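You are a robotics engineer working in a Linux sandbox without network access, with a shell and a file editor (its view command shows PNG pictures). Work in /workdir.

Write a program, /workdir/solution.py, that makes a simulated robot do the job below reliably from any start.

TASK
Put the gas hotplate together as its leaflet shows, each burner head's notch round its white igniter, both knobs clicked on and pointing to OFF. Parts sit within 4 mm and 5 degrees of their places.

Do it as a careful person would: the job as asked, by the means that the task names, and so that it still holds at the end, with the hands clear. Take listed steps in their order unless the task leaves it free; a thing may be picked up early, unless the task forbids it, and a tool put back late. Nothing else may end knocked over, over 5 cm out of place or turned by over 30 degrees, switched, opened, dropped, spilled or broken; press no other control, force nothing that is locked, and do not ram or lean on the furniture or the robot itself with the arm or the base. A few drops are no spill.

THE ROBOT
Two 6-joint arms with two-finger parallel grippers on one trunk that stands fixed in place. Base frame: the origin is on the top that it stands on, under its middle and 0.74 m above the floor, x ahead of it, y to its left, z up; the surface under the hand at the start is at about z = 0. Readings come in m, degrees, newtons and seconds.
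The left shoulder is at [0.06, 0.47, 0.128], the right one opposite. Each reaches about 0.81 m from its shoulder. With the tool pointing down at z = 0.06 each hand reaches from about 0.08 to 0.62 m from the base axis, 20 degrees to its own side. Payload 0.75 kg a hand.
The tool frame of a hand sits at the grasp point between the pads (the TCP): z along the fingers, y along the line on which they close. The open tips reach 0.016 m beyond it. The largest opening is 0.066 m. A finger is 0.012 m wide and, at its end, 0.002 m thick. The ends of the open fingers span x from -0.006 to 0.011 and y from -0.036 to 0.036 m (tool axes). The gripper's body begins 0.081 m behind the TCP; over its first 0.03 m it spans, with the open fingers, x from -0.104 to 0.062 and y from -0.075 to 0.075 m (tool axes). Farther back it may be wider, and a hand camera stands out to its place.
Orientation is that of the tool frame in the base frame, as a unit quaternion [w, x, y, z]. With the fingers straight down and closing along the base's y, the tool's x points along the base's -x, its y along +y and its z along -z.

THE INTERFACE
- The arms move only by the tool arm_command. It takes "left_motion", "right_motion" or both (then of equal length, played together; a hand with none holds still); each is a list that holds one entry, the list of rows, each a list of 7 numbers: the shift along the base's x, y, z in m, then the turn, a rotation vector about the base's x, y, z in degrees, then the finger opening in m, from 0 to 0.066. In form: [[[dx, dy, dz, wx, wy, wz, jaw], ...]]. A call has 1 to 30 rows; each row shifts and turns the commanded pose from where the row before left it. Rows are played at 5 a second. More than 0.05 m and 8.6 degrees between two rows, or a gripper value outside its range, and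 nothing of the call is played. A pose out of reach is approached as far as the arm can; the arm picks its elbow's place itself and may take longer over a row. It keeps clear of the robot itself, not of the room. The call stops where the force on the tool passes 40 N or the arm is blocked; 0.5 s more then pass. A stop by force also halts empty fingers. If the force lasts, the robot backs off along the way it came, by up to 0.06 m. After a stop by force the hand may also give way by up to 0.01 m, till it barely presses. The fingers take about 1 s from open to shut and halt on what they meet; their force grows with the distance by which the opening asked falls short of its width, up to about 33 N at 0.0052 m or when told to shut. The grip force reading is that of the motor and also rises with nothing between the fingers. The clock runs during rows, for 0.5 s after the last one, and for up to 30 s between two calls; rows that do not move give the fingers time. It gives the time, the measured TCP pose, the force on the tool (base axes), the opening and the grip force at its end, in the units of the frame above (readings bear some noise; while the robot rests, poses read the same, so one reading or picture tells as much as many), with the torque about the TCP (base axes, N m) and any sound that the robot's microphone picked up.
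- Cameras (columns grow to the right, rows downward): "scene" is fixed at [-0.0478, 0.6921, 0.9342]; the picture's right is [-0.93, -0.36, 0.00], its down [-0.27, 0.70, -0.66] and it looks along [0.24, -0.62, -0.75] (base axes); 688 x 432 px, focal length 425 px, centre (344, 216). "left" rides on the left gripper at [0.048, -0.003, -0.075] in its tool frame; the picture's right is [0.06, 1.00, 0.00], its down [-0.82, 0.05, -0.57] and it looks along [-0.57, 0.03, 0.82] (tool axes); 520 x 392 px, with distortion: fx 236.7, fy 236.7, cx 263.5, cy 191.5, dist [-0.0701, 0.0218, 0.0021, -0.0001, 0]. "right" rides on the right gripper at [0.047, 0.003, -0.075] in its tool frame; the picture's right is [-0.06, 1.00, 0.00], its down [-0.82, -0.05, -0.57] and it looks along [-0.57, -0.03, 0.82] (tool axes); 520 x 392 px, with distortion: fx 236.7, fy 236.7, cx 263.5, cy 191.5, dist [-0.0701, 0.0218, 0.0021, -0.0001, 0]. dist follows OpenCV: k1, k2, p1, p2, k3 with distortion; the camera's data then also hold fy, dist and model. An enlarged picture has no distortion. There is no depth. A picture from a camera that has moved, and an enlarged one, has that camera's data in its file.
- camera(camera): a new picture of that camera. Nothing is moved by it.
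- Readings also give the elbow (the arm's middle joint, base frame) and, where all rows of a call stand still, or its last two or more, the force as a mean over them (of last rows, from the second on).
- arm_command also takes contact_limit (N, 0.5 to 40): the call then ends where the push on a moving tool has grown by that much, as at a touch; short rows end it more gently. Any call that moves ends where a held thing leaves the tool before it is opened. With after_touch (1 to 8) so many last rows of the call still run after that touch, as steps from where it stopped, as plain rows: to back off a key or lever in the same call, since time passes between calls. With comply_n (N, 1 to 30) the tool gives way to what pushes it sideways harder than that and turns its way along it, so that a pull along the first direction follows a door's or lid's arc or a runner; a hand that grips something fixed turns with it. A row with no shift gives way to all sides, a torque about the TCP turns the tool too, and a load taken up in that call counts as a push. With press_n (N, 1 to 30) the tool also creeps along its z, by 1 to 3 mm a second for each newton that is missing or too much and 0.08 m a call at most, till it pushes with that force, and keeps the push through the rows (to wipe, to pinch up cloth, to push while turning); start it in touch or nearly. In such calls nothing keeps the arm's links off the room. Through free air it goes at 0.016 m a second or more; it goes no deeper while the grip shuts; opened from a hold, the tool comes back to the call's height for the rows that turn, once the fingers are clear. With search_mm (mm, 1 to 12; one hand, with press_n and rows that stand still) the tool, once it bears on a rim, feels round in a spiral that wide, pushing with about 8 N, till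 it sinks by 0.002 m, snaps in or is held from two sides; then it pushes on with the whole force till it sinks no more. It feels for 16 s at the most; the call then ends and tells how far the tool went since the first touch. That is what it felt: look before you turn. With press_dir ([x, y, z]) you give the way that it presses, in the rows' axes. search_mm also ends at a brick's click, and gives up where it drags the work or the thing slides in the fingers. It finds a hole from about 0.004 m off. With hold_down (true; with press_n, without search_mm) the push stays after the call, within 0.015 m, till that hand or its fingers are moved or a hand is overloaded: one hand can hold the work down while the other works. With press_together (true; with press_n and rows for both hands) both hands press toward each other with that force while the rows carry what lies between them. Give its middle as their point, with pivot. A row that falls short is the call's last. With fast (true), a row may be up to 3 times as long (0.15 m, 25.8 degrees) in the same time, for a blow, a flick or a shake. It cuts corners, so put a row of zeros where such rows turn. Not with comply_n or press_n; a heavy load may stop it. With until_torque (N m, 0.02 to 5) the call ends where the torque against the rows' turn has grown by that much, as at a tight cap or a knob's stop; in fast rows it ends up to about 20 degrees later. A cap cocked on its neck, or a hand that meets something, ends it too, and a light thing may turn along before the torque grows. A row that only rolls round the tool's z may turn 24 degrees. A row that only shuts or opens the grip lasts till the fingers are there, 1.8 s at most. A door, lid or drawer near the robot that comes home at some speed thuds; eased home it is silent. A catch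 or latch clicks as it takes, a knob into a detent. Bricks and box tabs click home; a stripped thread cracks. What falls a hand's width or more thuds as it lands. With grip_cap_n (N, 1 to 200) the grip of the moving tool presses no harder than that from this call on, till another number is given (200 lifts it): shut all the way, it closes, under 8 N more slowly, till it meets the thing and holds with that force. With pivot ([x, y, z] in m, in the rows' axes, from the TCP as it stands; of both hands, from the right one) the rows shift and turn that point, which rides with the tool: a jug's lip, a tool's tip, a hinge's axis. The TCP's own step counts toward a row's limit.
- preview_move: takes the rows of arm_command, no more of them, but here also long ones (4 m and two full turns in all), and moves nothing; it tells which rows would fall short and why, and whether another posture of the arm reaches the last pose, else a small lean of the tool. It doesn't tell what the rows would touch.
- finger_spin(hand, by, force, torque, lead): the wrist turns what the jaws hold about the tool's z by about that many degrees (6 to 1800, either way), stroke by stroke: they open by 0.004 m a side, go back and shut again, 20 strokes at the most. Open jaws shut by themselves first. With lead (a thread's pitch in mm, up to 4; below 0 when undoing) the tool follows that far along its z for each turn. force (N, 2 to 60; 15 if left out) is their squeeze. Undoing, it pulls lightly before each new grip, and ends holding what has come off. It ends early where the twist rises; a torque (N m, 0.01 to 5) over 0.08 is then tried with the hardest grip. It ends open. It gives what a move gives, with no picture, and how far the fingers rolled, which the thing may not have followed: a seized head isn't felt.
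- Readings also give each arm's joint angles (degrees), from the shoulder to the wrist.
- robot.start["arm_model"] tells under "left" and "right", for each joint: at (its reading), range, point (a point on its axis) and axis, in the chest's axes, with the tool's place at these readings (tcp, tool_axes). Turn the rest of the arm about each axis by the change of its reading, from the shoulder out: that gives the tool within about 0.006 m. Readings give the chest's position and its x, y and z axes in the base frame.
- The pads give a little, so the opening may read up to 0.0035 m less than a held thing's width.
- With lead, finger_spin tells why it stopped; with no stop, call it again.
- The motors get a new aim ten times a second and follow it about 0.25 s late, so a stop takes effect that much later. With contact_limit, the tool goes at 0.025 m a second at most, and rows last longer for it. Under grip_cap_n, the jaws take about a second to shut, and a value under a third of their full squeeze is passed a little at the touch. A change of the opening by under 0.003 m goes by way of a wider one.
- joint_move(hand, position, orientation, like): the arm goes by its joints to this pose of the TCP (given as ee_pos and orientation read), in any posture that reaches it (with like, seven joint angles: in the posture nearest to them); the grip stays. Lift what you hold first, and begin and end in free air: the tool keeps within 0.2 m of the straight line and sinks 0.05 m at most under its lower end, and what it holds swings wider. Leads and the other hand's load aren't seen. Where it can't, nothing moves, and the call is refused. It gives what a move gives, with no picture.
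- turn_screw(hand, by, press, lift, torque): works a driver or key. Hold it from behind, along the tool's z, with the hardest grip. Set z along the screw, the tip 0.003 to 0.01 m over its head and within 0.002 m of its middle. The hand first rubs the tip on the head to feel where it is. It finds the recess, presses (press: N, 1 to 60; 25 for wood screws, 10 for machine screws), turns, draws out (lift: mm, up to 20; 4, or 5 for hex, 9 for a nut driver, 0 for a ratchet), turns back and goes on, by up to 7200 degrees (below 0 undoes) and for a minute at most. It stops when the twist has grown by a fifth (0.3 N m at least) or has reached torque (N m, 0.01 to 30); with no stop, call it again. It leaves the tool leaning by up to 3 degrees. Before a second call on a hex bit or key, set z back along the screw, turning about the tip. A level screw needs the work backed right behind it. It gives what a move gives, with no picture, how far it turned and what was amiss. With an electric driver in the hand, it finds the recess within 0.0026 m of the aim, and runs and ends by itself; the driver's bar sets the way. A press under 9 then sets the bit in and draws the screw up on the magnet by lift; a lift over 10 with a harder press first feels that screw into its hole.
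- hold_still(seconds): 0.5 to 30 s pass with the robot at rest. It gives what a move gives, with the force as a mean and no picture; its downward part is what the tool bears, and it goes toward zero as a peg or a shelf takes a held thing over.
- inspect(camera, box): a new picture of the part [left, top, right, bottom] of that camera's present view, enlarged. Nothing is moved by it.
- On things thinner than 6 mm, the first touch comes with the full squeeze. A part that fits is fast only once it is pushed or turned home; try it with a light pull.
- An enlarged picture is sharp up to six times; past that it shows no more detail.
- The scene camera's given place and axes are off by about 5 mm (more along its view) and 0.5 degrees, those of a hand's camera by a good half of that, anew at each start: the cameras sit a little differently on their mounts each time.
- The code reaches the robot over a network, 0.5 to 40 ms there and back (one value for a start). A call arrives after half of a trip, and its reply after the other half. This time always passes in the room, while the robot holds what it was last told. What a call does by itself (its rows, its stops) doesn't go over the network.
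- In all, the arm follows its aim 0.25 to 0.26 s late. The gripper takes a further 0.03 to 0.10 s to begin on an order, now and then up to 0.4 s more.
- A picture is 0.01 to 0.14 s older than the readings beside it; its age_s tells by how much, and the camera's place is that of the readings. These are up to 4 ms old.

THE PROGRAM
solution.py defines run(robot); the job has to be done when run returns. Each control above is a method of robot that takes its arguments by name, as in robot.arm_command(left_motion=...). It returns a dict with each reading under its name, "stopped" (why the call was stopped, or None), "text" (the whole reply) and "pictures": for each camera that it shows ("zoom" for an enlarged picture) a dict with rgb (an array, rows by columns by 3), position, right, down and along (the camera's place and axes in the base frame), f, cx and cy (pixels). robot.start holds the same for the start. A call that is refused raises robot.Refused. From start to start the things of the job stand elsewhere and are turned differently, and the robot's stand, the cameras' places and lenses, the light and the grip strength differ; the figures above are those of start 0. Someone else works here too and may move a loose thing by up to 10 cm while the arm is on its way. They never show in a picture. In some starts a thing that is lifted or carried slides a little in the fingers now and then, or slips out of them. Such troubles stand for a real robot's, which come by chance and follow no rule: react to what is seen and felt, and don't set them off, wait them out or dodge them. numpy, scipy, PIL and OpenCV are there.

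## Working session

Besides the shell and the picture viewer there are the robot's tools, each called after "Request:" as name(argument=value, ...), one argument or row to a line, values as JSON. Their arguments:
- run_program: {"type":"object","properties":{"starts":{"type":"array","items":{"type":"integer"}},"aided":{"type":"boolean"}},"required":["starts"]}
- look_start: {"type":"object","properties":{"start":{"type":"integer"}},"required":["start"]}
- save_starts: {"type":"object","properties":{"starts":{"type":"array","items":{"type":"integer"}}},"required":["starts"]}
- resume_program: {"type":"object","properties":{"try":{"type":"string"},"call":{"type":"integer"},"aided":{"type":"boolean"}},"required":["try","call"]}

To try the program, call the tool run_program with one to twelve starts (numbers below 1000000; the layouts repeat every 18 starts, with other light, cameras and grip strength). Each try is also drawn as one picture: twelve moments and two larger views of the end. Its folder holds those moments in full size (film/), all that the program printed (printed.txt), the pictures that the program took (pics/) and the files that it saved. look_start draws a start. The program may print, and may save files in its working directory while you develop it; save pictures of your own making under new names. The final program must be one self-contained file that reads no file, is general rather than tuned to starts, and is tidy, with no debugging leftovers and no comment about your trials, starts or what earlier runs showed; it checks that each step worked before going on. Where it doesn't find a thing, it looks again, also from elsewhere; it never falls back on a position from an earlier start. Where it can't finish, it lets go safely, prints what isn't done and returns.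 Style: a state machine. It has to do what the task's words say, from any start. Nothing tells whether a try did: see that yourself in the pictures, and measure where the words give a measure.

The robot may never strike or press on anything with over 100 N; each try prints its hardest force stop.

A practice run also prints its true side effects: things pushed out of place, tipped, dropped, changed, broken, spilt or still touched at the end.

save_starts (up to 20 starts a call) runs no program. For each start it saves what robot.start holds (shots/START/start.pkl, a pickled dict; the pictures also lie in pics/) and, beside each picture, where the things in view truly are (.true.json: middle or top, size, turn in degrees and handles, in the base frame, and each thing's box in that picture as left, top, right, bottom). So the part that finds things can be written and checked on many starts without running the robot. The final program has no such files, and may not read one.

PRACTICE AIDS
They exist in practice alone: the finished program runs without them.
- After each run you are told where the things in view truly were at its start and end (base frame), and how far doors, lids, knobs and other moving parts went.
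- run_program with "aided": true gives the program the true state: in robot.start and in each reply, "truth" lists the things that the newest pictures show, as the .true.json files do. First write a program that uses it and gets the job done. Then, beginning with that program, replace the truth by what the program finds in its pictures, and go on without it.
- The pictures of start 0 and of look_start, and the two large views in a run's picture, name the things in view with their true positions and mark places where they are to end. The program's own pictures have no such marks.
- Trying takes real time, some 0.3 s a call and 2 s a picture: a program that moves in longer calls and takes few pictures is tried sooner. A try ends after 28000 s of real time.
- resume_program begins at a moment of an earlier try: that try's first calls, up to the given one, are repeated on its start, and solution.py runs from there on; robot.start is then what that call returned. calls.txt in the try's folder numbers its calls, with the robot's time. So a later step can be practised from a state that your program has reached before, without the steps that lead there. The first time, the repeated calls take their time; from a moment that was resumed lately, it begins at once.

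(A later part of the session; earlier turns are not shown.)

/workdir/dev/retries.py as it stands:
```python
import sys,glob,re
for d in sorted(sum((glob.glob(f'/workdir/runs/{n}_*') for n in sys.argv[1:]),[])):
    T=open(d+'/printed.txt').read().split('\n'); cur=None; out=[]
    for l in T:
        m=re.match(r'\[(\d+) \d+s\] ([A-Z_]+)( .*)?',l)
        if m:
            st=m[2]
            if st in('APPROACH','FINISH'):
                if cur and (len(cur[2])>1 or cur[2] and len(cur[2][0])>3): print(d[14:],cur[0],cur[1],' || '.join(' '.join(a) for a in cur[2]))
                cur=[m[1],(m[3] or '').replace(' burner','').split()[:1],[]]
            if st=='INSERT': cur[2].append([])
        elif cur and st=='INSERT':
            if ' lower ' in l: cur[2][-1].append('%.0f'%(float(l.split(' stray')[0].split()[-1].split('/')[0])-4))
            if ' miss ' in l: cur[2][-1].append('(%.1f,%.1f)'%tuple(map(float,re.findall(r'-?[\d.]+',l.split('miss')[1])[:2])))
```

```bash
cd /workdir && cat dev/build.sh && cat dev/ev.sh && cat dev/spy.py && cat src/f_arm.py
```

```text
#!/bin/bash
# build.sh final | build.sh [extra files]
cd /workdir
if [ "$1" = final ]; then cat src/[a-z]_*.py > solution.py; else cat src/[a-z]_*.py "$@" dev/spy.py $POST > solution.py; fi
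python3 -c "import ast;ast.parse(open('solution.py').read())" && wc -l solution.py
#!/bin/bash
# ev.sh NNN : the program's own prints per start
for d in /workdir/runs/$1_start*; do echo "== $(basename $d)"; awk '{ if (match($0,/^\[[0-9]+/)) n=substr($0,2,RLENGTH-1)+0; else if (length($0)<400) print n": "$0 }' $d/printed.txt | sed 's/; the commanded pose.*//' | cut -c1-130 | head -${2:-14}; done

# ---- development only ----
import pickle, time, traceback
class Spy:
    def __init__(s, robot):
        s._r = robot; s.start = robot.start; s.Refused = robot.Refused; s.log = []; s.notes = []; s.truth = robot.start.get('truth'); s.t = 0
    def __getattr__(s, name):
        def call(**k):
            r = getattr(s._r, name)(**k)
            e = {a: b for a, b in r.items() if a not in ('pictures', 'text')}
            e.update(n=len(s.log) + 1, call=name, args=k, tag=None, pics={c: {a: b for a, b in p.items() if a != 'rgb'} for c, p in r.get('pictures', {}).items()})
            s.log.append(e); s.t = r.get('time', s.t)
            if r.get('truth') and e['pics']: s.truth = r['truth']
            odd = {a: b for a, b in r.items() if a not in s.start and 'mean force' not in a and 'allow' not in a and 'times;' not in a and 'so far' not in a and a not in ('truth', 'taken')}
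            if odd: say('REPLY', odd)
            return r
        return call
SPY = None
def say(*a):
    print(f'[{len(SPY.log)} {SPY.t:.0f}s]', *[np.round(x, 2) if isinstance(x, (np.ndarray, float)) else x for x in a])
def note(what, **k):
    SPY.notes.append(dict(what=what, n=len(SPY.log), **k))
def vec(F): return between(np.eye(4), F)
def hook(owner, name, after):
    f = getattr(owner, name) if not isinstance(owner, dict) else owner[name]
    def g(*a, **k):
        r = f(*a, **k); after(r, *a, **k); return r
    g.__name__ = name
    if isinstance(owner, dict): owner[name] = g
    else: setattr(owner, name, g)
def _looked(v, arm, *a, **k):
    v.n = len(SPY.log); SPY.log[-1].update(frame=v.frame, tool=arm.tool, gap=arm.gap, side=arm.side, joints=arm.joints)
def _scened(v, b, *a, **k):
    v.n = len(SPY.log); SPY.log[-1].update(frame=v.frame)
def true_of(kind, F):
    T = [t for t in SPY.truth or [] if kind.name in t['name']]
    if not T: return ''
    c = apply(F, (0, 0, kind.height / 2)); t = min(T, key=lambda t: norm(np.array(t['centre']) * 1000 - c))
    return f"| truth off {np.round(c - np.array(t['centre']) * 1000, 1)} yaw {wrap(yaw_of(F) - t['yaw'] - 90, kind.period) if kind.period else 0:.1f} tilt {t['tilt']}"
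def _measured(fit, view, kind, guess, reach, spread, turned=False):
    note('measure', view=view.n, frame=view.frame, kind=kind.name, guess=guess, reach=reach, spread=spread, turned=turned, out=fit.frame, support=fit.support)
    if QUIET: return
    if not turned or fit.support > .45: say('  meas', kind.name, 'sup', fit.support, fit.count, 'at', fit.frame[:3, 3].round(1), f'yaw {yaw_of(fit.frame):.1f} tilt {tilt_of(fit.frame):.1f} d', between(guess, fit.frame).round(1), true_of(kind, fit.frame))
def _moved(r, arm, *goals, **k):
    note('move', side=arm.side, err=between(goals[-1], arm.tool), joints=arm.joints, want=arm.posture(goals[-1]), lag=arm.lag, force=arm.force, k=k, at=arm.tool[:3, 3])
hook(Arm, 'look', _looked); hook(Bench, 'scene', _scened); hook(globals(), 'measure', _measured); hook(Arm, 'move', _moved)
hook(Bench, 'calibrate', lambda r, b, s: say('calib', len(s), 'miss', r, 'plate', vec(b.plate), *[(a.offsets.round(1), between(a.given_mount, a.mount).round(1)) for a in b.arms]))
hook(Bench, 'find_leaflet', lambda r, b, look: (note('leaflet', plate=b.plate, leaflet=b.leaflet), say('leaflet', None if b.leaflet is None else (apply(b.leaflet, (96, 0, 0)).round(), round(yaw_of(b.leaflet) - 90)))))
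def _wrap_state(name):
    f = getattr(Assembly, name)
    def g(self):
        e = self.errand
        say(name.upper(), *((e.part.kind.name, e.arm.side, 'burner', e.burner, 'from', e.part.frame[:3, 3].round(), 'to', e.target[:3, 3].round(), f'cost {e.cost:.2f} lean {180 - tilt_of(e.tool):.0f} yaws {yaw_of(e.part.frame @ e.tool):.0f} {yaw_of(e.target @ e.tool):.0f}') if name == 'approach' else ()))
        note('state', name=name, kind=e and e.part.kind.name)
        try: r = f(self)
        except Trouble: raise
        except Exception:
            print(traceback.format_exc()); raise
        if name == 'verify': say('  off target', between(e.target, e.part.frame).round(1), 'seated', e.part.burner)
        if name in ('align', 'insert', 'click', 'put_down') and e.arm.grip is not None: say('  miss', e.arm.miss(e.target @ inv(e.arm.grip)), 'gap', e.arm.gap)
        return r
    setattr(Assembly, name, g)
for _s in State:
    if _s is not State.DONE: _wrap_state(_s.name.lower())
hook(Assembly, 'look_at_load', lambda r, a, **k: say('    grip vs plan', between(inv(a.errand.tool), a.errand.arm.grip).round(1), 'gap', a.errand.arm.gap))
_tb = Bench.take_bearings
FITS = []
hook(Fit, '__init__', lambda r, f, *a, **k: FITS.append(f))
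def _take_bearings(b, arm, views, *a, **k):
    t = arm.tool; FITS.clear(); r = _tb(b, arm, views, *a, **k); f = max(FITS[-2:], key=lambda f: f.support)
    for view in views: note('bearings', view=view.n, frame=view.frame, out=f.frame, plate=b.plate, parts=[(p.kind.name, p.frame) for p in b.parts if p.burner], hidden=np.packbits(view.hidden), ok=r)
    say('  bearings', r, len(FITS) // 2, 'sup', f.support, f.count, between(t, arm.tool)); return r
Bench.take_bearings = _take_bearings
def _trace(name):
    f = getattr(Arm, name)
    def g(arm, *a, **k):
        n = len(SPY.notes); t = arm.tool; f0 = arm.force[2]
        try: return f(arm, *a, **k)
        finally:
            M = [m for m in SPY.notes[n:] if m['what'] == 'move']
            z0 = a[0][2, 3] if name == 'lower' else t[2, 3]
            if M: say(' ', name, f'{t[2, 3] - z0:.1f}/{f0:.0f}', ' '.join(f"{m['at'][2] - z0:.1f}/{m['force'][2]:.0f}" for m in M), 'stray', max(norm(m['at'][:2] - t[:2, 3]) for m in M))
    setattr(Arm, name, g)
_trace('lower'); _trace('rise')
QUIET = []
def _quiet(owner, name, tell):
    f = owner[name] if isinstance(owner, dict) else getattr(owner, name)
    def g(*a, **k):
        QUIET.append(1); n = len(SPY.notes); t = time.process_time()
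        try: r = f(*a, **k)
        finally: QUIET.pop()
        tell(r, [m for m in SPY.notes[n:] if m['what'] == 'measure'], time.process_time() - t, *a, **k); return r
    if isinstance(owner, dict): owner[name] = g
    else: setattr(owner, name, g)
_quiet(globals(), 'measure_load', lambda r, M, t, arm, kind: say('  load', kind.name, bool(r), 'sup', M[0]['support'], max(m['support'] for m in M), len(M), 'at', (arm.tool @ arm.grip)[:3, 3].round(1), 'd', between(M[0]['guess'], arm.tool @ arm.grip).round(1), true_of(kind, arm.tool @ arm.grip)))
_quiet(Bench, 'spot_askew', lambda r, M, t, b, arm, kind, near: say('  askew', kind.name, 'near', np.round(near), len(M), 'best', max([m['support'] for m in M] + [0.0]), f'cpu {t:.0f}'))
hook(Bench, 'add', lambda r, b, kind, F: say('  ADD', kind.name, F[:3, 3].round(1), f'tilt {tilt_of(F):.0f}', true_of(kind, F)))
_phm = Bench.plate_has_moved
def _plate_has_moved(b):
    FITS.clear(); r = _phm(b)
    if not FITS: return r
    f = FITS[-1]
    say('  plate moved', r, 'sup', f.support, f.count, between(b.plate, f.frame)); return r
Bench.plate_has_moved = _plate_has_moved
hook(Bench, 'correct_scene_camera', lambda r, b: say('scene camera', r, [(round(f.support, 2), f.count) for f in FITS[-3:]], between(camera_frame(b.lens), b.scene_frame)))
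_run = run
def run(robot):
    global SPY
    np.set_printoptions(suppress=True, linewidth=200, legacy='1.25')
    SPY = Spy(robot); t = time.time()
    try: _run(SPY)
    except Exception: print(traceback.format_exc())
    finally:
        pickle.dump(SPY.log, open('log.pkl', 'wb')); pickle.dump(SPY.notes, open('notes.pkl', 'wb'))
        print(f'real {time.time() - t:.0f} s, cpu {time.process_time():.0f} s, pictures', sum(bool(e['pics']) for e in SPY.log)); print('.' + ' ' * 2500 + '.')
class Trouble(Exception):
    """A step has not worked."""


class Stuck(Trouble):
    """Something holds the hand down."""


class Arm:
    """One arm with its camera. Poses given and taken are the true ones, not the read ones."""

    FRICTION = np.array([0.12, 1.0, 0.35, 0.1, 0.2, 0.12])   # degrees that each joint trails
    HEAVY = np.array([False, True, True, False, False, False])
    EASY = (10.0, 75.0, 0.0, 95.0, 0.0)    # the outer five joints with the hand down at half reach
    OPEN = 66.0

    def __init__(self, robot, side):
        self.robot, self.side = robot, side
        start = robot.start
        chest = pose(1000 * np.array(start["chest position"]),
                     turn(*turn_of(np.array(start["chest axes"]).T)))
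        self.chain = Chain(start["arm_model"][side], chest)
        self.shoulder = self.chain.points[1]
        self.offsets = np.zeros(6)    # true less read joint angles
        self.fix = np.eye(4)          # what the offsets leave over at the place of work
        self.lag = np.zeros(6)        # commanded less read joint angles, apart from the sag
        self.grip = None              # pose of what is held, in the tool's frame
        self.unloaded = None          # upward force on the way down, while nothing bears the tool
        self.jaw = self.OPEN
        self.sounds = ""
        self._take(start)
        self.lens = start["pictures"][side]
        self.given_mount = inv(self.chain.forward(self.joints)[0]) @ camera_frame(self.lens)
        self.mount = self.given_mount

    def _take(self, reply):
        def reading(name):
            return np.array(reply[f"{self.side}_{name}"], float)

        read = pose(1000 * reading("ee_pos"),
                    Rotation.from_quat(np.roll(reading("orientation"), -1)).as_matrix())
        rough = reading("joint angles")[self.chain.used]
        fine = self.chain.solve(read, rough)
        self.joints = rough if fine is None else fine
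        self.gap = 1000 * float(reading("finger_gap"))
        self.force = reading("mean force" if f"{self.side}_mean force" in reply else "force")

    @property
    def tool(self):
        return self.tool_at(self.joints)

    def tool_at(self, joints):
        return self.fix @ self.chain.forward(joints + self.offsets)[0]

    def hulls(self):
        """Boxes round the arm's links, for masking it in pictures."""
        tool, _, joints = self.chain.forward(self.joints)
        knots, cube = [joints[0], joints[2], joints[4], tool[:3, 3]], block(*[(-45, 45)] * 3)
        return [np.vstack([a + cube, b + cube]) for a, b in zip(knots, knots[1:])]

    def outward(self, point):
        """Heading from the shoulder to a point."""
        return heading(np.asarray(point)[:2] - self.shoulder[:2])

    def drawn_in(self, tool, radius):
        """The pose brought to within a radius of the shoulder, and within reach."""
        out = (tool[:3, 3] - self.shoulder) * (1, 1, 0)
        for pull in max(norm(out) - radius, 0) + np.arange(0, 200, 8):
            nearer = pose(-pull * unit(out)) @ tool
            if self.room(nearer) > 2:
                return nearer
        return tool

    def posture(self, tool):
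        """Read joint angles, with elbow and wrist up, for a true pose; None if there are none."""
        chain, tool = self.chain, inv(self.fix) @ tool
        swing = wrap(self.outward(tool[:3, 3]) - self.outward(chain.tool[:3, 3]))
        joints = np.r_[chain.rest[0] + swing * chain.axes[0, 2], self.EASY]
        now, jacobian, _ = chain.forward(joints)
        joints[5] += wrap(yaw_of(tool) - yaw_of(now)) * jacobian[5, 5]
        joints = chain.solve(tool, joints)
        return None if joints is None else wrap(joints - self.offsets)

    def room(self, tool):
        """Degrees that the joints have left at a pose, a straight elbow counting as an end."""
        joints = self.posture(tool)
        return -180.0 if joints is None else min(self.chain.room(joints), (joints[2] - 28) / 2)

    def route(self, goals, speed=40.0):
        """Joint angles on the way through the poses, going round the shoulder."""
        path = [self.joints]
        for goal in goals:
            path += self._leg(path[-1], goal, speed)
        return path

    def move(self, *goals, speed=40.0):
        """Goes through the poses; a joint that turns back is led by its friction."""
        path = self.route(goals, speed)
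        lag, aims = self.lag, [self.joints + self.lag]
        for before, after in zip(path, path[1:]):
            way = np.sign(after - before)
            missing = np.maximum(self.FRICTION - lag * way, 0)
            lead = way * missing * np.minimum(1, np.abs(after - before) / 0.15)
            lag = lag + lead
            if len(aims) == 1 and np.abs(lead).max() > 0.5:
                aims.append(before + lag)
            aims.append(after + lag)
        self._play(aims)
        wanted, short = path[-1] - path[0], path[-1] - self.joints
        followed = (short * np.sign(wanted) < 0.4 * np.abs(wanted)) & (np.abs(wanted) > 0.08)
        self.lag = np.clip(np.where(followed, lag, self.lag), -self.FRICTION, self.FRICTION)

    def _leg(self, first, goal, speed):
        last = self.posture(goal)
        if self.chain.room(last) < 1.5:
            raise Trouble("a pose is out of reach")
        start, end = (self.chain.forward(joints)[0] for joints in (first, last))
        polar = np.array([[norm(p[:2] - self.shoulder[:2]), self.outward(p), p[2]]
                          for p in (start[:3, 3], end[:3, 3])])
        count = max(norm(end[:3, 3] - start[:3, 3]) / speed, np.abs(last - first).max() / 7)
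        path = [first]
        for share in np.linspace(0, 1, int(1.5 * count) + 2)[1:-1]:
            share = share * share * (3 - 2 * share)
            radius, angle, z = polar[0] + share * (polar[1] - polar[0])
            at = np.r_[self.shoulder[:2], z] + turn(z=angle) @ (radius, 0, 0)
            blend = first + share * (last - first)
            joints = self.chain.solve(pose(at, self.chain.forward(blend)[0][:3, :3]), blend)
            path.append(joints if self.chain.room(joints) > 1.5 else blend)
        return path[1:] + [last]

    def _sag(self, joints):
        """Degrees by which the arm's weight bends each joint."""
        tool, _, points = self.chain.forward(joints)
        wrist, tip = (norm(point[:2] - self.shoulder[:2]) for point in (points[4], tool[:3, 3]))
        return np.array([0, wrist / 420, 0.3, 0, (tip - wrist) / 230, 0])

    def _play(self, aims, rest=2):
        """Plays commanded joint angles, the first being the present ones, as rows."""
        tools = [self.chain.forward(aim - self._sag(aim))[0] for aim in aims]
        rows = []
        for before, after in zip(tools, tools[1:]):
            step = between(before, after)
            parts = int(max(norm(step[:3]) / 49, norm(step[3:]) / 8.4)) + 1
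            rows += [np.r_[step[:3] / 1000, step[3:]] / parts] * parts
        rows = [[*map(float, row), self.jaw / 1000] for row in rows + [np.zeros(6)] * rest]
        for first in range(0, len(rows), 30):
            motion = {f"{self.side}_motion": [rows[first:first + 30]]}
            reply = self.robot.arm_command(**motion)
            self._take(reply)
            self.sounds += str(reply.get("heard", ""))
            stop = reply["stopped"] or next((key for key in reply if "out of reach" in key), None)
            if stop:
                self.lag = np.zeros(6)
                raise Trouble(stop)
        self.lag = aims[-1] - self.joints

    def ease(self):
        """Takes the command back up till the tool bears only lightly."""
        for _ in range(10):
            if self.force[2] - self.unloaded > 3.5:
                lag, jacobian = self.lag, self.chain.forward(self.joints)[1]
                up = np.linalg.solve(jacobian, (0, 0, 1.2, 0, 0, 0))
                self._play([self.joints + lag, self.joints + lag + up])
                self.lag = lag

    def set_jaw(self, opening):
        self.jaw = float(np.clip(opening, 0, self.OPEN))
        self._play([self.joints + self.lag], rest=4)

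    def _tip(self):
        """The point that counts, in the tool's frame: the held part's foot, else the fingertips."""
        return pose(FINGERTIP if self.grip is None else self.grip[:3, 3])

    def miss(self, goal):
        """The step from the tip to where it is when the tool is at a pose."""
        return between(self.tool @ self._tip(), goal @ self._tip())

    def nudge(self, goal, drop=0.0):
        """A small step toward a pose, taken sideways by the light joints and down by drop."""
        tool = self.tool
        jacobian = self.chain.forward(self.joints + self.offsets)[1]
        rows = jacobian.copy()
        rows[:3] += np.cross(np.radians(jacobian[3:].T), tool[:3, :3] @ self._tip()[:3, 3]).T
        weights = np.array([1, 1, 0.05, 0.5, 0.5, 1])
        rows *= weights[:, None]
        effort = np.diag(np.where(self.HEAVY, 30, 0.2))
        sideways = np.linalg.solve(rows.T @ rows + effort ** 2,
                                   rows.T @ (weights * self.miss(goal) * [1, 1, 0, 1, 1, 1]))
        self.move(raised(moved(tool, 0.8 * jacobian @ sideways), -drop))

    def settle(self, goal, within, nudges=8):
        """Nudges the tool till it is over or under the pose."""
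        for _ in range(nudges):
            miss = self.miss(goal)
            if norm(miss[:2]) < within and abs(miss[5]) < 0.6 * within:
                return
            self.nudge(goal)

    def approach(self, goal, within):
        """Comes down to a pose through free air, by ever shorter steps."""
        for _ in range(12):
            above = -self.miss(goal)[2]
            if above > 9:
                self.move(raised(goal, 0.3 * above + 2))
            elif above > 0.7:
                self.nudge(goal, min(above, 0.6 * above + 0.6))
            if self.force[2] > 14:
                self.unloaded = 0.0
                self.ease()
                raise Trouble("something is in the way of the hand")
        self.settle(goal, within)
        self.unloaded = None

    def lower(self, goal, push, steer_to=np.inf):
        """Feels its way down toward a pose till something bears push newtons.

        The tool is steered while it is over steer_to mm above the pose, and is then left to
        whatever guides it.
        """
        if self.unloaded is None:
            self.unloaded = self.force[2]
        sinking, heights = True, [np.inf] * 12
        for _ in range(120):
            above, borne = -self.miss(goal)[2], self.force[2] - self.unloaded
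            if borne > push + 2 * sinking or above < 0.3 or heights[-12] - above < 1.5:
                break
            heights.append(above)
            drop = min(above, 1.8)
            if above > steer_to and borne < 2.5:
                self.nudge(goal, drop)
            else:
                self.move(raised(self.tool, -drop))
            sinking = above + self.miss(goal)[2] > 0.75 * drop
            if sinking and abs(self.force[2] - self.unloaded) < 3:
                self.unloaded += 0.4 * (self.force[2] - self.unloaded)
        self.ease()

    def rise(self, height, pull=15):
        """Goes straight up, at first by short steps that take up the friction without straying.

        Gives up where the tool stays put under a pull of so many newtons.
        """
        start, done = self.tool, 0.0
        self.unloaded = None
        for _ in range(25):
            self.move(raised(start, min(1.7 * max(done, 0) + 2, height)))
            before, done = done, self.tool[2, 3] - start[2, 3]
            if done > height - 1.5:
                return
            if done - before < 0.7 and self.force[2] < -pull:
                break
        for _ in range(8):
            if self.force[2] < -4:
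                self.move(raised(self.tool, -1))
        raise Stuck("the hand does not come up")

    def let_down(self):
        """Lowers what is held straight down till something bears it."""
        if self.grip is not None:
            self.lower(raised(self.tool, -apply(self.tool, FINGERTIP)[2]), push=4)

    def let_go(self):
        self.grip = None
        if self.jaw < self.gap + 3 < self.OPEN:
            self.set_jaw(self.gap + 14)

    def look(self, points=None, box=None):
        """A view enlarged on some points or a box of pixels, with the fingers masked."""
        if box is None:
            box = box_round(View(self.lens, self.tool @ self.mount), points)
        picture = self.robot.inspect(camera=self.side, box=box)["pictures"]["zoom"]
        view = View(picture, self.tool @ self.mount)
        view.hide(finger_shape(self.gap).hulls, self.tool, margin=1.0)
        return view


def box_round(view, points):
    """The box of pixels that holds what the view can show of the points."""
    low, high = np.zeros(2), view.size
    if points is not None:
        pixels = view.project(points)
        low = np.clip(pixels.min(0), 0, view.size - view.size / 6)
        high = np.clip(pixels.max(0), low + view.size / 6, view.size)
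    return [int(value) for value in (*low, *high)]
```

```bash
cd /workdir && dev/build.sh
```

```text
2238 solution.py
```

Request:
run_program(
  starts=[225,369,401,351,422,375,389,352,380,395,393,430],
  aided=true,
)

```text
start 225: the program ran to its end; ended at 1562 s after 1204 calls; force stops 0; side effects: none; picture: runs/037_start225/film.png
truly, at the start (base frame, m): drip pan middle [0.434, 0.264, 0.01], turned -105.0 degrees; burner head middle [0.409, 0.437, 0.01], turned 40.0 degrees; burner cap middle [0.117, 0.092, 0.008], turned -153.0 degrees; small grate middle [0.546, -0.394, 0.021], turned -44.0 degrees; drip pan middle [0.263, 0.233, 0.01], turned 111.0 degrees; burner head middle [0.239, 0.438, 0.01], turned -54.0 degrees; burner cap middle [0.339, -0.503, 0.008], turned -125.0 degrees; small grate middle [0.328, -0.352, 0.021], turned -97.0 degrees; red knob middle [0.269, -0.606, 0.014], turned 21.0 degrees; red knob middle [0.189, -0.402, 0.014], turned 149.0 degrees; gas hotplate middle [0.348, -0.065, 0.039], turned -90.0 degrees; hotplate leaflet middle [0.629, -0.027, 0.133], turned -87.0 degrees
truly, at the end (base frame, m): drip pan middle [0.372, -0.154, 0.063], turned -57.0 degrees; burner head middle [0.37, 0.023, 0.072], turned -91.0 degrees; burner cap middle [0.37, 0.024, 0.084], turned -153.0 degrees; small grate middle [0.369, -0.154, 0.078], turned 0.0 degrees; drip pan middle [0.371, 0.022, 0.063], turned 49.0 degrees; burner cap middle [0.371, -0.153, 0.084], turned -20.0 degrees; small grate middle [0.369, 0.022, 0.078], turned -90.0 degrees; red knob middle [0.262, -0.153, 0.08], turned -90.0 degrees; red knob middle [0.262, 0.023, 0.08], turned -90.0 degrees; linen tray middle [0.375, 0.82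, 0.023], turned 0.0 degrees; coffee filter ring middle [0.355, -0.895, 0.013], turned -90.0 degrees
                                                                                                                                                                                                                                                                                                                                                                                                                                                                                                                                                                                                                                                                                                                                                                                                                                                                                                                                                                                                                                                                                                                                                                                                                                                                                                                                                                                                                                                                                                                                                                                                                                                                                                                                                                                                                                                                                                                                                                                                                                                                                                                                                                                                                                                                                                                                                                                           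                                                                                                                                                                                                       .

start 369: the program ran to its end; ended at 1708 s after 1356 calls; force stops 0; side effects: none; picture: runs/037_start369/film.png
truly, at the start (base frame, m): drip pan middle [0.434, 0.264, 0.01], turned -105.0 degrees; burner head middle [0.409, 0.437, 0.01], turned 40.0 degrees; burner cap middle [0.117, 0.092, 0.008], turned -153.0 degrees; small grate middle [0.546, -0.394, 0.021], turned -44.0 degrees; drip pan middle [0.263, 0.233, 0.01], turned 111.0 degrees; burner head middle [0.239, 0.438, 0.01], turned -54.0 degrees; burner cap middle [0.339, -0.503, 0.008], turned -125.0 degrees; small grate middle [0.328, -0.351, 0.021], turned -97.0 degrees; red knob middle [0.269, -0.606, 0.014], turned 21.0 degrees; red knob middle [0.189, -0.402, 0.014], turned 149.0 degrees; gas hotplate middle [0.349, -0.065, 0.039], turned -90.0 degrees; hotplate leaflet middle [0.629, -0.027, 0.133], turned -87.0 degrees
truly, at the end (base frame, m): drip pan middle [0.369, -0.152, 0.063], turned -60.0 degrees; burner head middle [0.37, 0.023, 0.072], turned -90.0 degrees; burner cap middle [0.371, 0.024, 0.084], turned 177.0 degrees; small grate middle [0.369, -0.152, 0.078], turned -90.0 degrees; drip pan middle [0.371, 0.022, 0.063], turned 49.0 degrees; burner head middle [0.37, -0.153, 0.072], turned -90.0 degrees; burner cap middle [0.37, -0.154, 0.084], turned -20.0 degrees; small grate middle [0.369, 0.022, 0.078], turned -90.0 degrees; red knob middle [0.262, -0.153, 0.08], turned -90.0 degrees; red knob middle [0.262, 0.023, 0.08], turned -99.0 degrees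; linen tray middle [0.375, 0.82, 0.023], turned 0.0 degrees; coffee filter ring middle [0.355, -0.895, 0.013], turned -90.0 degrees
                                                                                                                                                                                                                                                                                                                                                                                                                                                                                                                                                                                                                                                                                                                                                                                                                                                                                                                                                                                                                                                                                                                                                                                                                                                                                                                                                                                                                                                                                                                                                                                                                                                                                                                                                                                                                                                                                                                                                                                                                                                                                                                                                                                                                                                                                                                                                           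                                                                                                                                                                                                                                       .

start 401: the program ran to its end; ended at 1665 s after 1276 calls; force stops 0; side effects: none; picture: runs/037_start401/film.png
truly, at the start (base frame, m): drip pan middle [0.521, 0.338, 0.01], turned -58.0 degrees; burner head middle [0.495, 0.526, 0.01], turned 161.0 degrees; burner cap middle [0.381, 0.564, 0.008], turned -67.0 degrees; small grate middle [0.468, -0.294, 0.021], turned -112.0 degrees; drip pan middle [0.208, 0.325, 0.01], turned -130.0 degrees; burner head middle [0.216, 0.543, 0.01], turned -144.0 degrees; burner cap middle [0.38, -0.478, 0.008], turned 31.0 degrees; small grate middle [0.183, -0.266, 0.021], turned -71.0 degrees; red knob middle [0.315, -0.345, 0.014], turned 148.0 degrees; gas hotplate middle [0.348, 0.035, 0.039], turned -90.0 degrees; hotplate leaflet middle [0.639, 0.025, 0.133], turned -91.0 degrees
truly, at the end (base frame, m): drip pan middle [0.369, -0.052, 0.063], turned -10.0 degrees; burner head middle [0.37, 0.123, 0.072], turned -90.0 degrees; burner cap middle [0.371, 0.124, 0.084], turned -126.0 degrees; small grate middle [0.369, 0.124, 0.078], turned 0.0 degrees; drip pan middle [0.37, 0.122, 0.063], turned -147.0 degrees; burner head middle [0.37, -0.052, 0.072], turned -90.0 degrees; burner cap middle [0.371, -0.052, 0.084], turned 78.0 degrees; small grate middle [0.37, -0.054, 0.078], turned -90.0 degrees; red knob middle [0.262, 0.123, 0.08], turned -90.0 degrees; red knob middle [0.262, -0.053, 0.08], turned -90.0 degrees; coffee filter ring middle [0.355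, -0.795, 0.013], turned -90.0 degrees; coffee basket middle [0.405, -0.915, 0.023], turned -90.0 degrees; linen tray middle [0.375, 0.92, 0.023], turned 0.0 degrees; pump stem middle [0.285, -0.985, 0.08], turned -90.0 degrees
                                                                                                                                                                                                                                                                                                                                                                                                                                                                                                                                                                                                                                                                                                                                                                                                                                                                                                                                                                                                                                                                                                                                                                                                                                                                                                                                                                                                                                                                                                                                                                                                                                                                                                                                                                                                                                                                                                                                                                                                                                                                                                                                                                                                                                                            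                                                                                                                                                                                                                                                                                                                                      .

start 351: the program ran to its end; ended at 1566 s after 1220 calls; force stops 0; side effects: none; picture: runs/037_start351/film.png
truly, at the start (base frame, m): drip pan middle [0.434, 0.264, 0.01], turned -105.0 degrees; burner head middle [0.409, 0.437, 0.01], turned 40.0 degrees; burner cap middle [0.117, 0.092, 0.008], turned -153.0 degrees; small grate middle [0.546, -0.394, 0.021], turned -44.0 degrees; drip pan middle [0.263, 0.233, 0.01], turned 111.0 degrees; burner head middle [0.239, 0.438, 0.01], turned -54.0 degrees; burner cap middle [0.339, -0.503, 0.008], turned -125.0 degrees; small grate middle [0.328, -0.351, 0.021], turned -97.0 degrees; red knob middle [0.269, -0.606, 0.014], turned 21.0 degrees; red knob middle [0.189, -0.402, 0.014], turned 149.0 degrees; gas hotplate middle [0.349, -0.065, 0.039], turned -90.0 degrees; hotplate leaflet middle [0.629, -0.027, 0.133], turned -87.0 degrees
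truly, at the end (base frame, m): drip pan middle [0.37, -0.152, 0.063], turned -63.0 degrees; burner head middle [0.37, 0.024, 0.072], turned -90.0 degrees; burner cap middle [0.371, 0.024, 0.084], turned -123.0 degrees; small grate middle [0.37, 0.022, 0.078], turned 0.0 degrees; drip pan middle [0.371, 0.022, 0.063], turned 49.0 degrees; burner head middle [0.37, -0.152, 0.072], turned -90.0 degrees; burner cap middle [0.37, -0.151, 0.084], turned -20.0 degrees; small grate middle [0.369, -0.154, 0.078], turned -90.0 degrees; red knob middle [0.262, -0.153, 0.08], turned -89.0 degrees; linen tray middle [0.375, 0.82, 0.023], turned 0.0 degrees; coffee filter ring middle [0.355, -0.895, 0.013], turned -90.0 degrees
                                                                                                                                                                                                                                                                                                                                                                                                                                                                                                                                                                                                                                                                                                                                                                                                                                                                                                                                                                                                                                                                                                                                                                                                                                                                                                                                                                                                                                                                                                                                                                                                                                                                                                                                        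                                                                                                                                                                                                                                                                                                                                                                                                                                                                                                                                                                                                                                                                                                                                                                                                                                                          .

start 422: the program ran to its end; ended at 1716 s after 1320 calls; force stops 0; side effects: none; picture: runs/037_start422/film.png
truly, at the start (base frame, m): drip pan middle [0.359, 0.375, 0.01], turned -84.0 degrees; burner head middle [0.501, 0.357, 0.01], turned -66.0 degrees; burner cap middle [0.2, 0.474, 0.008], turned 123.0 degrees; small grate middle [0.534, -0.296, 0.021], turned -20.0 degrees; drip pan middle [0.031, 0.267, 0.01], turned 178.0 degrees; burner head middle [0.331, 0.544, 0.01], turned -29.0 degrees; burner cap middle [0.336, -0.287, 0.008], turned 53.0 degrees; small grate middle [0.093, -0.282, 0.021], turned 124.0 degrees; red knob middle [0.251, -0.448, 0.014], turned 136.0 degrees; red knob middle [0.398, -0.39, 0.014], turned -118.0 degrees; gas hotplate middle [0.298, 0.035, 0.039], turned -90.0 degrees; hotplate leaflet middle [0.583, 0.041, 0.133], turned -92.0 degrees; coffee filter ring middle [0.305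, -0.795, 0.013], turned -90.0 degrees
truly, at the end (base frame, m): drip pan middle [0.321, 0.124, 0.063], turned -116.0 degrees; burner head middle [0.32, -0.052, 0.072], turned -90.0 degrees; burner cap middle [0.321, 0.124, 0.084], turned 62.0 degrees; small grate middle [0.319, -0.054, 0.078], turned 0.0 degrees; drip pan middle [0.321, -0.055, 0.063], turned -78.0 degrees; burner head middle [0.32, 0.124, 0.072], turned -90.0 degrees; burner cap middle [0.32, -0.051, 0.084], turned 83.0 degrees; small grate middle [0.32, 0.123, 0.078], turned 90.0 degrees; red knob middle [0.212, 0.123, 0.08], turned -90.0 degrees; red knob middle [0.212, -0.053, 0.08], turned -90.0 degrees; coffee filter ring middle [0.305, -0.795, 0.013], turned -90.0 degrees; coffee basket middle [0.355, -0.915, 0.023], turned -90.0 degrees; linen tray middle [0.325, 0.92, 0.023], turned 0.0 degrees
                                                                                                                                                                                                                                                                                                                                                                                                                                                                                                                                                                                                                                                                                                                                                                                                                                                                                                                                                                                                                                                                                                                                                                                                                                                                                                                                                                                                                                                                                                                                                                   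                                                                                                                                                                                                                                                                                                                                                                                                                                                                                                                                                                                                                                                                                                                                                                                                                                                                                                                                                                                                                               .

start 375: the program ran to its end; ended at 1770 s after 1352 calls; force stops 0; side effects: none; picture: runs/037_start375/film.png
truly, at the start (base frame, m): drip pan middle [0.459, 0.263, 0.01], turned -82.0 degrees; burner cap middle [0.23, 0.462, 0.008], turned -51.0 degrees; small grate middle [0.535, -0.378, 0.021], turned 168.0 degrees; drip pan middle [0.289, 0.336, 0.01], turned 109.0 degrees; burner head middle [0.431, 0.424, 0.01], turned -57.0 degrees; burner cap middle [0.401, -0.277, 0.008], turned 18.0 degrees; small grate middle [0.231, -0.361, 0.021], turned 12.0 degrees; red knob middle [0.238, -0.495, 0.014], turned 106.0 degrees; red knob middle [0.381, -0.436, 0.014], turned -130.0 degrees; gas hotplate middle [0.348, -0.015, 0.039], turned -90.0 degrees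; hotplate leaflet middle [0.608, -0.057, 0.133], turned -89.0 degrees
truly, at the end (base frame, m): drip pan middle [0.369, -0.102, 0.063], turned -67.0 degrees; burner head middle [0.371, -0.103, 0.072], turned -91.0 degrees; burner cap middle [0.371, 0.072, 0.084], turned -97.0 degrees; small grate middle [0.369, 0.074, 0.078], turned -180.0 degrees; drip pan middle [0.371, 0.072, 0.063], turned 59.0 degrees; burner head middle [0.37, 0.072, 0.072], turned -90.0 degrees; burner cap middle [0.372, -0.102, 0.084], turned -15.0 degrees; small grate middle [0.369, -0.104, 0.078], turned 90.0 degrees; red knob middle [0.262, 0.073, 0.08], turned -90.0 degrees; red knob middle [0.262, -0.103, 0.08], turned -90.0 degrees; coffee filter ring middle [0.355, -0.845, 0.013], turned -90.0 degrees; linen tray middle [0.375, 0.87, 0.023], turned 0.0 degrees; coffee basket middle [0.405, -0.965, 0.023], turned -90.0 degrees
                                                                                                                                                                                                                                                                                                                                                                                                                                                                                                                                                                                                                                                                                                                                                                                                                                                                                                                                                                                                                                                                                                                                                                                                                                                                                                                                                                                                                                                                                                                             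                                                                                                                                                                                                                                                                                                                                                                                                                                                                                                                                                                                                                                                                                                                                                                                                                                                                                                                                                                                                                                                                     .

start 389: the program ran to its end; ended at 1646 s after 1258 calls; force stops 0; side effects: none; picture: runs/037_start389/film.png
truly, at the start (base frame, m): drip pan middle [0.393, 0.312, 0.01], turned -111.0 degrees; burner head middle [0.565, 0.33, 0.01], turned -7.0 degrees; burner cap middle [0.525, 0.432, 0.008], turned 67.0 degrees; small grate middle [0.47, -0.305, 0.021], turned 152.0 degrees; drip pan middle [0.077, 0.241, 0.01], turned -106.0 degrees; burner head middle [0.438, 0.539, 0.01], turned -169.0 degrees; burner cap middle [0.437, -0.488, 0.008], turned -74.0 degrees; small grate middle [0.145, -0.256, 0.021], turned -179.0 degrees; red knob middle [0.335, -0.447, 0.014], turned 178.0 degrees; red knob middle [0.204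, -0.409, 0.014], turned -56.0 degrees; gas hotplate middle [0.348, 0.035, 0.039], turned -90.0 degrees; hotplate leaflet middle [0.618, 0.038, 0.133], turned -93.0 degrees
truly, at the end (base frame, m): drip pan middle [0.371, 0.123, 0.063], turned -145.0 degrees; burner head middle [0.37, -0.052, 0.072], turned -89.0 degrees; burner cap middle [0.37, 0.123, 0.084], turned 22.0 degrees; small grate middle [0.371, 0.123, 0.078], turned 0.0 degrees; drip pan middle [0.371, -0.053, 0.063], turned -3.0 degrees; burner head middle [0.37, 0.123, 0.072], turned -89.0 degrees; burner cap middle [0.371, -0.051, 0.084], turned -13.0 degrees; small grate middle [0.369, -0.054, 0.078], turned -180.0 degrees; red knob middle [0.262, -0.053, 0.08], turned -90.0 degrees; red knob middle [0.262, 0.123, 0.08], turned -90.0 degrees; coffee filter ring middle [0.355, -0.795, 0.013], turned -90.0 degrees; coffee basket middle [0.405, -0.915, 0.023], turned -90.0 degrees; linen tray middle [0.375, 0.92, 0.023], turned 0.0 degrees; pump stem middle [0.285, -0.985, 0.08], turned -90.0 degrees
                                                                                                                                                                                                                                                                                                                                                                                                                                                                                                                                                                                                                                                                                                                                                                                                                                                                                                                                                                                                                                                                                                                                                                                                                                                                                                                                                            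                                                                                                                                                                                                                                                                                                                                                                                                                                                                                                                                                                                                                                                                                                                                                                                                                                                                                                                                                                                                                                                                                                                                                                                                                                      .

start 352: the program ran to its end; ended at 1894 s after 1432 calls; force stops 0; side effects: none; picture: runs/037_start352/film.png
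truly, at the start (base frame, m): drip pan middle [0.434, 0.31, 0.01], turned -88.0 degrees; burner head middle [0.638, 0.353, 0.01], turned -120.0 degrees; burner cap middle [0.309, 0.469, 0.008], turned 167.0 degrees; small grate middle [0.44, -0.304, 0.021], turned 159.0 degrees; drip pan middle [0.128, 0.242, 0.01], turned 109.0 degrees; burner head middle [0.43, 0.476, 0.01], turned -132.0 degrees; burner cap middle [0.296, -0.509, 0.008], turned 53.0 degrees; small grate middle [0.141, -0.206, 0.021], turned 88.0 degrees; red knob middle [0.609, -0.325, 0.014], turned -89.0 degrees; red knob middle [0.291, -0.402, 0.014], turned -59.0 degrees; gas hotplate middle [0.349, -0.015, 0.039], turned -90.0 degrees; hotplate leaflet middle [0.632, 0.043, 0.133], turned -86.0 degrees
truly, at the end (base frame, m): drip pan middle [0.37, 0.074, 0.063], turned -94.0 degrees; burner head middle [0.37, -0.102, 0.072], turned -90.0 degrees; burner cap middle [0.37, 0.073, 0.084], turned 122.0 degrees; small grate middle [0.369, 0.074, 0.078], turned -180.0 degrees; drip pan middle [0.368, -0.102, 0.063], turned 169.0 degrees; burner head middle [0.37, 0.073, 0.072], turned -90.0 degrees; burner cap middle [0.371, -0.103, 0.084], turned 111.0 degrees; small grate middle [0.369, -0.104, 0.078], turned 90.0 degrees; red knob middle [0.262, 0.073, 0.08], turned -90.0 degrees; red knob middle [0.262, -0.103, 0.08], turned -90.0 degrees; coffee filter ring middle [0.355, -0.845, 0.013], turned -90.0 degrees; linen tray middle [0.375, 0.87, 0.023], turned 0.0 degrees; coffee basket middle [0.405, -0.965, 0.023], turned -90.0 degrees
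                                                                                                                                                                                                                                                                                                                                                                                                                                                                                                                                                                                                                                                                                                                                                                                                                                                                                                                                                                                                                                                                                                                                                                                                                                                                                                                                                                                                                                                                                                                                                                                                                                                                                                                                                                                                                                                                                                                                                                                                                                                                                                                                                                                                                                                                                                                                                                                                                                                                                                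                                                                                                  .

start 380: the program ran to its end; ended at 1889 s after 1455 calls; force stops 0; side effects: none; picture: runs/037_start380/film.png
truly, at the start (base frame, m): drip pan middle [0.342, 0.437, 0.01], turned -6.0 degrees; burner head middle [0.43, 0.286, 0.01], turned -104.0 degrees; burner cap middle [0.331, 0.241, 0.008], turned 166.0 degrees; small grate middle [0.613, -0.37, 0.021], turned -62.0 degrees; drip pan middle [0.135, 0.175, 0.01], turned -97.0 degrees; burner head middle [0.188, 0.493, 0.01], turned -5.0 degrees; burner cap middle [0.209, -0.384, 0.008], turned 162.0 degrees; small grate middle [0.335, -0.314, 0.021], turned -88.0 degrees; red knob middle [0.429, -0.536, 0.014], turned -87.0 degrees; red knob middle [0.194, -0.24, 0.014], turned 130.0 degrees; gas hotplate middle [0.348, -0.015, 0.039], turned -90.0 degrees; hotplate leaflet middle [0.586, 0.006, 0.133], turned -90.0 degrees
truly, at the end (base frame, m): drip pan middle [0.369, -0.101, 0.063], turned -11.0 degrees; burner head middle [0.369, 0.073, 0.072], turned -91.0 degrees; burner cap middle [0.369, 0.074, 0.084], turned -178.0 degrees; small grate middle [0.37, 0.072, 0.078], turned 90.0 degrees; drip pan middle [0.369, 0.073, 0.063], turned -86.0 degrees; burner head middle [0.37, -0.103, 0.072], turned -90.0 degrees; burner cap middle [0.37, -0.102, 0.084], turned 177.0 degrees; small grate middle [0.369, -0.104, 0.078], turned -90.0 degrees; red knob middle [0.262, -0.103, 0.08], turned -90.0 degrees; red knob middle [0.262, 0.073, 0.08], turned -90.0 degrees; coffee filter ring middle [0.355, -0.845, 0.013], turned -90.0 degrees; coffee basket middle [0.405,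 -0.965, 0.023], turned -90.0 degrees
                                                                                                                                                                                                                                                                                                                                                                                                                                                                                                                                                                                                                                                                                                                                                                                                                                                                                                                                                                                                                                                                                                                                                                                                                                                                                                                                                                                                                                                                                                                                                                                                                                                                                                                                                                                                                                                                                                                                                                                                                                                                                                                                                                                                                                                                                                                                                                                                                                                          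                                                                                                                                        .

start 395: the program ran to its end; ended at 1687 s after 1283 calls; force stops 0; side effects: none; picture: runs/037_start395/film.png
truly, at the start (base frame, m): drip pan middle [0.46, 0.339, 0.01], turned -76.0 degrees; burner head middle [0.666, 0.382, 0.01], turned 69.0 degrees; burner cap middle [0.278, 0.474, 0.008], turned 168.0 degrees; small grate middle [0.496, -0.304, 0.021], turned -160.0 degrees; drip pan middle [0.187, 0.338, 0.01], turned 15.0 degrees; burner head middle [0.367, 0.483, 0.01], turned 111.0 degrees; burner cap middle [0.379, -0.442, 0.008], turned -125.0 degrees; small grate middle [0.153, -0.245, 0.021], turned 3.0 degrees; red knob middle [0.503, -0.116, 0.014], turned -92.0 degrees; red knob middle [0.21, -0.407, 0.014], turned 75.0 degrees; coffee filter ring middle [0.355, -0.795, 0.013], turned -90.0 degrees; gas hotplate middle [0.348, 0.035, 0.039], turned -90.0 degrees; coffee basket middle [0.405, -0.915, 0.023], turned -90.0 degrees; hotplate leaflet middle [0.643, 0.041, 0.133], turned -89.0 degrees; pump stem middle [0.285, -0.985, 0.08], turned -90.0 degrees
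truly, at the end (base frame, m): drip pan middle [0.37, -0.053, 0.063], turned -48.0 degrees; burner head middle [0.37, -0.052, 0.072], turned -91.0 degrees; burner cap middle [0.371, 0.122, 0.084], turned 123.0 degrees; small grate middle [0.369, -0.054, 0.078], turned -90.0 degrees; drip pan middle [0.37, 0.123, 0.063], turned 2.0 degrees; burner head middle [0.37, 0.123, 0.072], turned -89.0 degrees; burner cap middle [0.371, -0.052, 0.084], turned -64.0 degrees; small grate middle [0.369, 0.124, 0.078], turned -90.0 degrees; red knob middle [0.262, -0.053, 0.08], turned -90.0 degrees; red knob middle [0.262, 0.123, 0.08], turned -90.0 degrees; coffee filter ring middle [0.355, -0.795, 0.013], turned -90.0 degrees; coffee basket middle [0.405, -0.915, 0.023], turned -90.0 degrees; linen tray middle [0.375, 0.92, 0.023], turned 0.0 degrees; pump stem middle [0.285, -0.985, 0.08], turned -90.0 degrees
                                                                                                                                                                                                                                                                                                                                                                                                                                                                                                                                                                                                                                                                                                                                                                                                                                                                                                                                                                                                                                                                                                                                                                                                                                                                                                                                                                                                                                                                                                                                          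                                                                                                                                                                                                                                                                                                                                                                                                                                                                                                                                                                                                                                                                                                                                                                                                                                                                                                                                                                                                                                                        .

start 393: the program ran to its end; ended at 2026 s after 1492 calls; force stops 0; side effects: none; picture: runs/037_start393/film.png
truly, at the start (base frame, m): drip pan middle [0.459, 0.263, 0.01], turned -82.0 degrees; burner head middle [0.536, 0.395, 0.01], turned 40.0 degrees; burner cap middle [0.23, 0.462, 0.008], turned -51.0 degrees; small grate middle [0.535, -0.378, 0.021], turned 168.0 degrees; drip pan middle [0.289, 0.336, 0.01], turned 109.0 degrees; burner head middle [0.431, 0.424, 0.01], turned -57.0 degrees; burner cap middle [0.401, -0.277, 0.008], turned 18.0 degrees; small grate middle [0.231, -0.361, 0.021], turned 12.0 degrees; red knob middle [0.238, -0.495, 0.014], turned 106.0 degrees; red knob middle [0.381, -0.436, 0.014],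 turned -130.0 degrees; gas hotplate middle [0.348, -0.015, 0.039], turned -90.0 degrees; hotplate leaflet middle [0.608, -0.057, 0.133], turned -89.0 degrees
truly, at the end (base frame, m): drip pan middle [0.369, -0.101, 0.063], turned -60.0 degrees; burner head middle [0.37, 0.072, 0.072], turned -91.0 degrees; burner cap middle [0.37, 0.071, 0.084], turned -97.0 degrees; small grate middle [0.37, 0.074, 0.078], turned 180.0 degrees; drip pan middle [0.371, 0.073, 0.063], turned 60.0 degrees; burner head middle [0.369, -0.103, 0.072], turned -91.0 degrees; burner cap middle [0.368, -0.103, 0.084], turned -13.0 degrees; small grate middle [0.37, -0.103, 0.078], turned 90.0 degrees; red knob middle [0.262, 0.073, 0.08], turned -90.0 degrees; red knob middle [0.262, -0.103, 0.08], turned -90.0 degrees; coffee filter ring middle [0.355, -0.845, 0.013], turned -90.0 degrees; linen tray middle [0.375, 0.87, 0.023], turned 0.0 degrees; coffee basket middle [0.405, -0.965, 0.023], turned -90.0 degrees
                                                                                                                                                                                                                                                                                                                                                                                                                                                                                                                                                                                                                                                                                                                                                                                                                                                                                                                                                                                                                                                                                                                                                                                                                                                                                                                                                                                                                                         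                                                                                                                                                                                                                                                                                                                                                                                                                                                                                                                                                                                                                                                                                                                                                                                                                                                                                                                                                                                                                                                                                                                                                         .

start 430: the program ran to its end; ended at 1666 s after 1289 calls; force stops 0; side effects: none; picture: runs/037_start430/film.png
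truly, at the start (base frame, m): drip pan middle [0.44, 0.384, 0.01], turned 177.0 degrees; burner head middle [0.324, 0.35, 0.01], turned 85.0 degrees; burner cap middle [0.334, 0.512, 0.008], turned -154.0 degrees; small grate middle [0.479, -0.326, 0.021], turned -86.0 degrees; drip pan middle [0.15, 0.305, 0.01], turned -74.0 degrees; burner head middle [0.457, 0.521, 0.01], turned -18.0 degrees; burner cap middle [0.498, -0.452, 0.008], turned -60.0 degrees; small grate middle [0.259, -0.303, 0.021], turned -108.0 degrees; red knob middle [0.373, -0.481, 0.014], turned 75.0 degrees; red knob middle [0.573, -0.53, 0.014], turned -46.0 degrees; gas hotplate middle [0.348, -0.015, 0.039], turned -90.0 degrees; hotplate leaflet middle [0.587, 0.07, 0.133], turned -90.0 degrees
truly, at the end (base frame, m): drip pan middle [0.369, -0.103, 0.063], turned 169.0 degrees; burner head middle [0.37, 0.073, 0.072], turned -90.0 degrees; burner cap middle [0.37, 0.072, 0.084], turned 131.0 degrees; small grate middle [0.369, 0.074, 0.078], turned -90.0 degrees; drip pan middle [0.37, 0.073, 0.063], turned -73.0 degrees; burner head middle [0.371, -0.103, 0.072], turned -90.0 degrees; burner cap middle [0.372, -0.103, 0.084], turned 60.0 degrees; small grate middle [0.369, -0.104, 0.078], turned -90.0 degrees; red knob middle [0.262, -0.103, 0.08], turned -90.0 degrees; red knob middle [0.262, 0.073, 0.08], turned -90.0 degrees; coffee filter ring middle [0.355, -0.845, 0.013], turned -90.0 degrees; linen tray middle [0.375, 0.87, 0.023], turned 0.0 degrees
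                                                                                                                                                                                                                                                                                                                                                                                                                                                                                                                                                                                                                                                                                                                                                                                                                                                                                                                                                                                                                                                                                                                                                                                                                                                                                                                                                                                                                                                                                                                                                                                                                                                                                                                                                                                                                                                                                                                                                                                                                                                                                                                                                                                                                                                                                                                                                                                                                                                                                                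                                                                                                  .
```

```bash
cd /workdir && dev/ev.sh 037 && python3 dev/retries.py 037
```

```text
== 037_start225
1203: real 1341 s, cpu 86 s, pictures 327
== 037_start351
266: CARRY: stopped in row 6 (right hand): the held thing left the tool
1219: real 1329 s, cpu 90 s, pictures 338
== 037_start352
503: GRASP: stopped in row 3 (right hand): the held thing left the tool
547: CARRY: stopped in row 6 (right hand): the held thing left the tool
995: CARRY: stopped in row 29 (right hand): the held thing left the tool
1431: real 1648 s, cpu 117 s, pictures 393
== 037_start369
1330: The left knob does not sit right.
1355: real 1486 s, cpu 88 s, pictures 338
== 037_start375
348: APPROACH: the burner head is not where it was
1351: real 1458 s, cpu 97 s, pictures 353
== 037_start380
1454: real 1623 s, cpu 99 s, pictures 370
== 037_start389
1256: real 1431 s, cpu 96 s, pictures 335
== 037_start393
790: CARRY: stopped in row 20 (right hand): the held thing left the tool
853: CARRY: stopped in row 15 (right hand): the held thing left the tool
892: GRASP: the fingers do not get round the grate
1491: real 1859 s, cpu 301 s, pictures 398
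== 037_start395
190: APPROACH: the drip pan is not where it was
1281: real 1472 s, cpu 101 s, pictures 349
== 037_start401
816: CARRY: stopped in row 1 (right hand): the held thing left the tool
1274: real 1464 s, cpu 108 s, pictures 342
== 037_start422
874: PUT_DOWN: stopped in row 8 (right hand): the held thing left the tool
880: RECOVER: a pose is out of reach
1318: real 1525 s, cpu 103 s, pictures 373
== 037_start430
1288: real 1427 s, cpu 92 s, pictures 338
037_start352 558 ['head'] 2 2 (-0.2,-0.7) || 0 (-0.1,-0.7)
```

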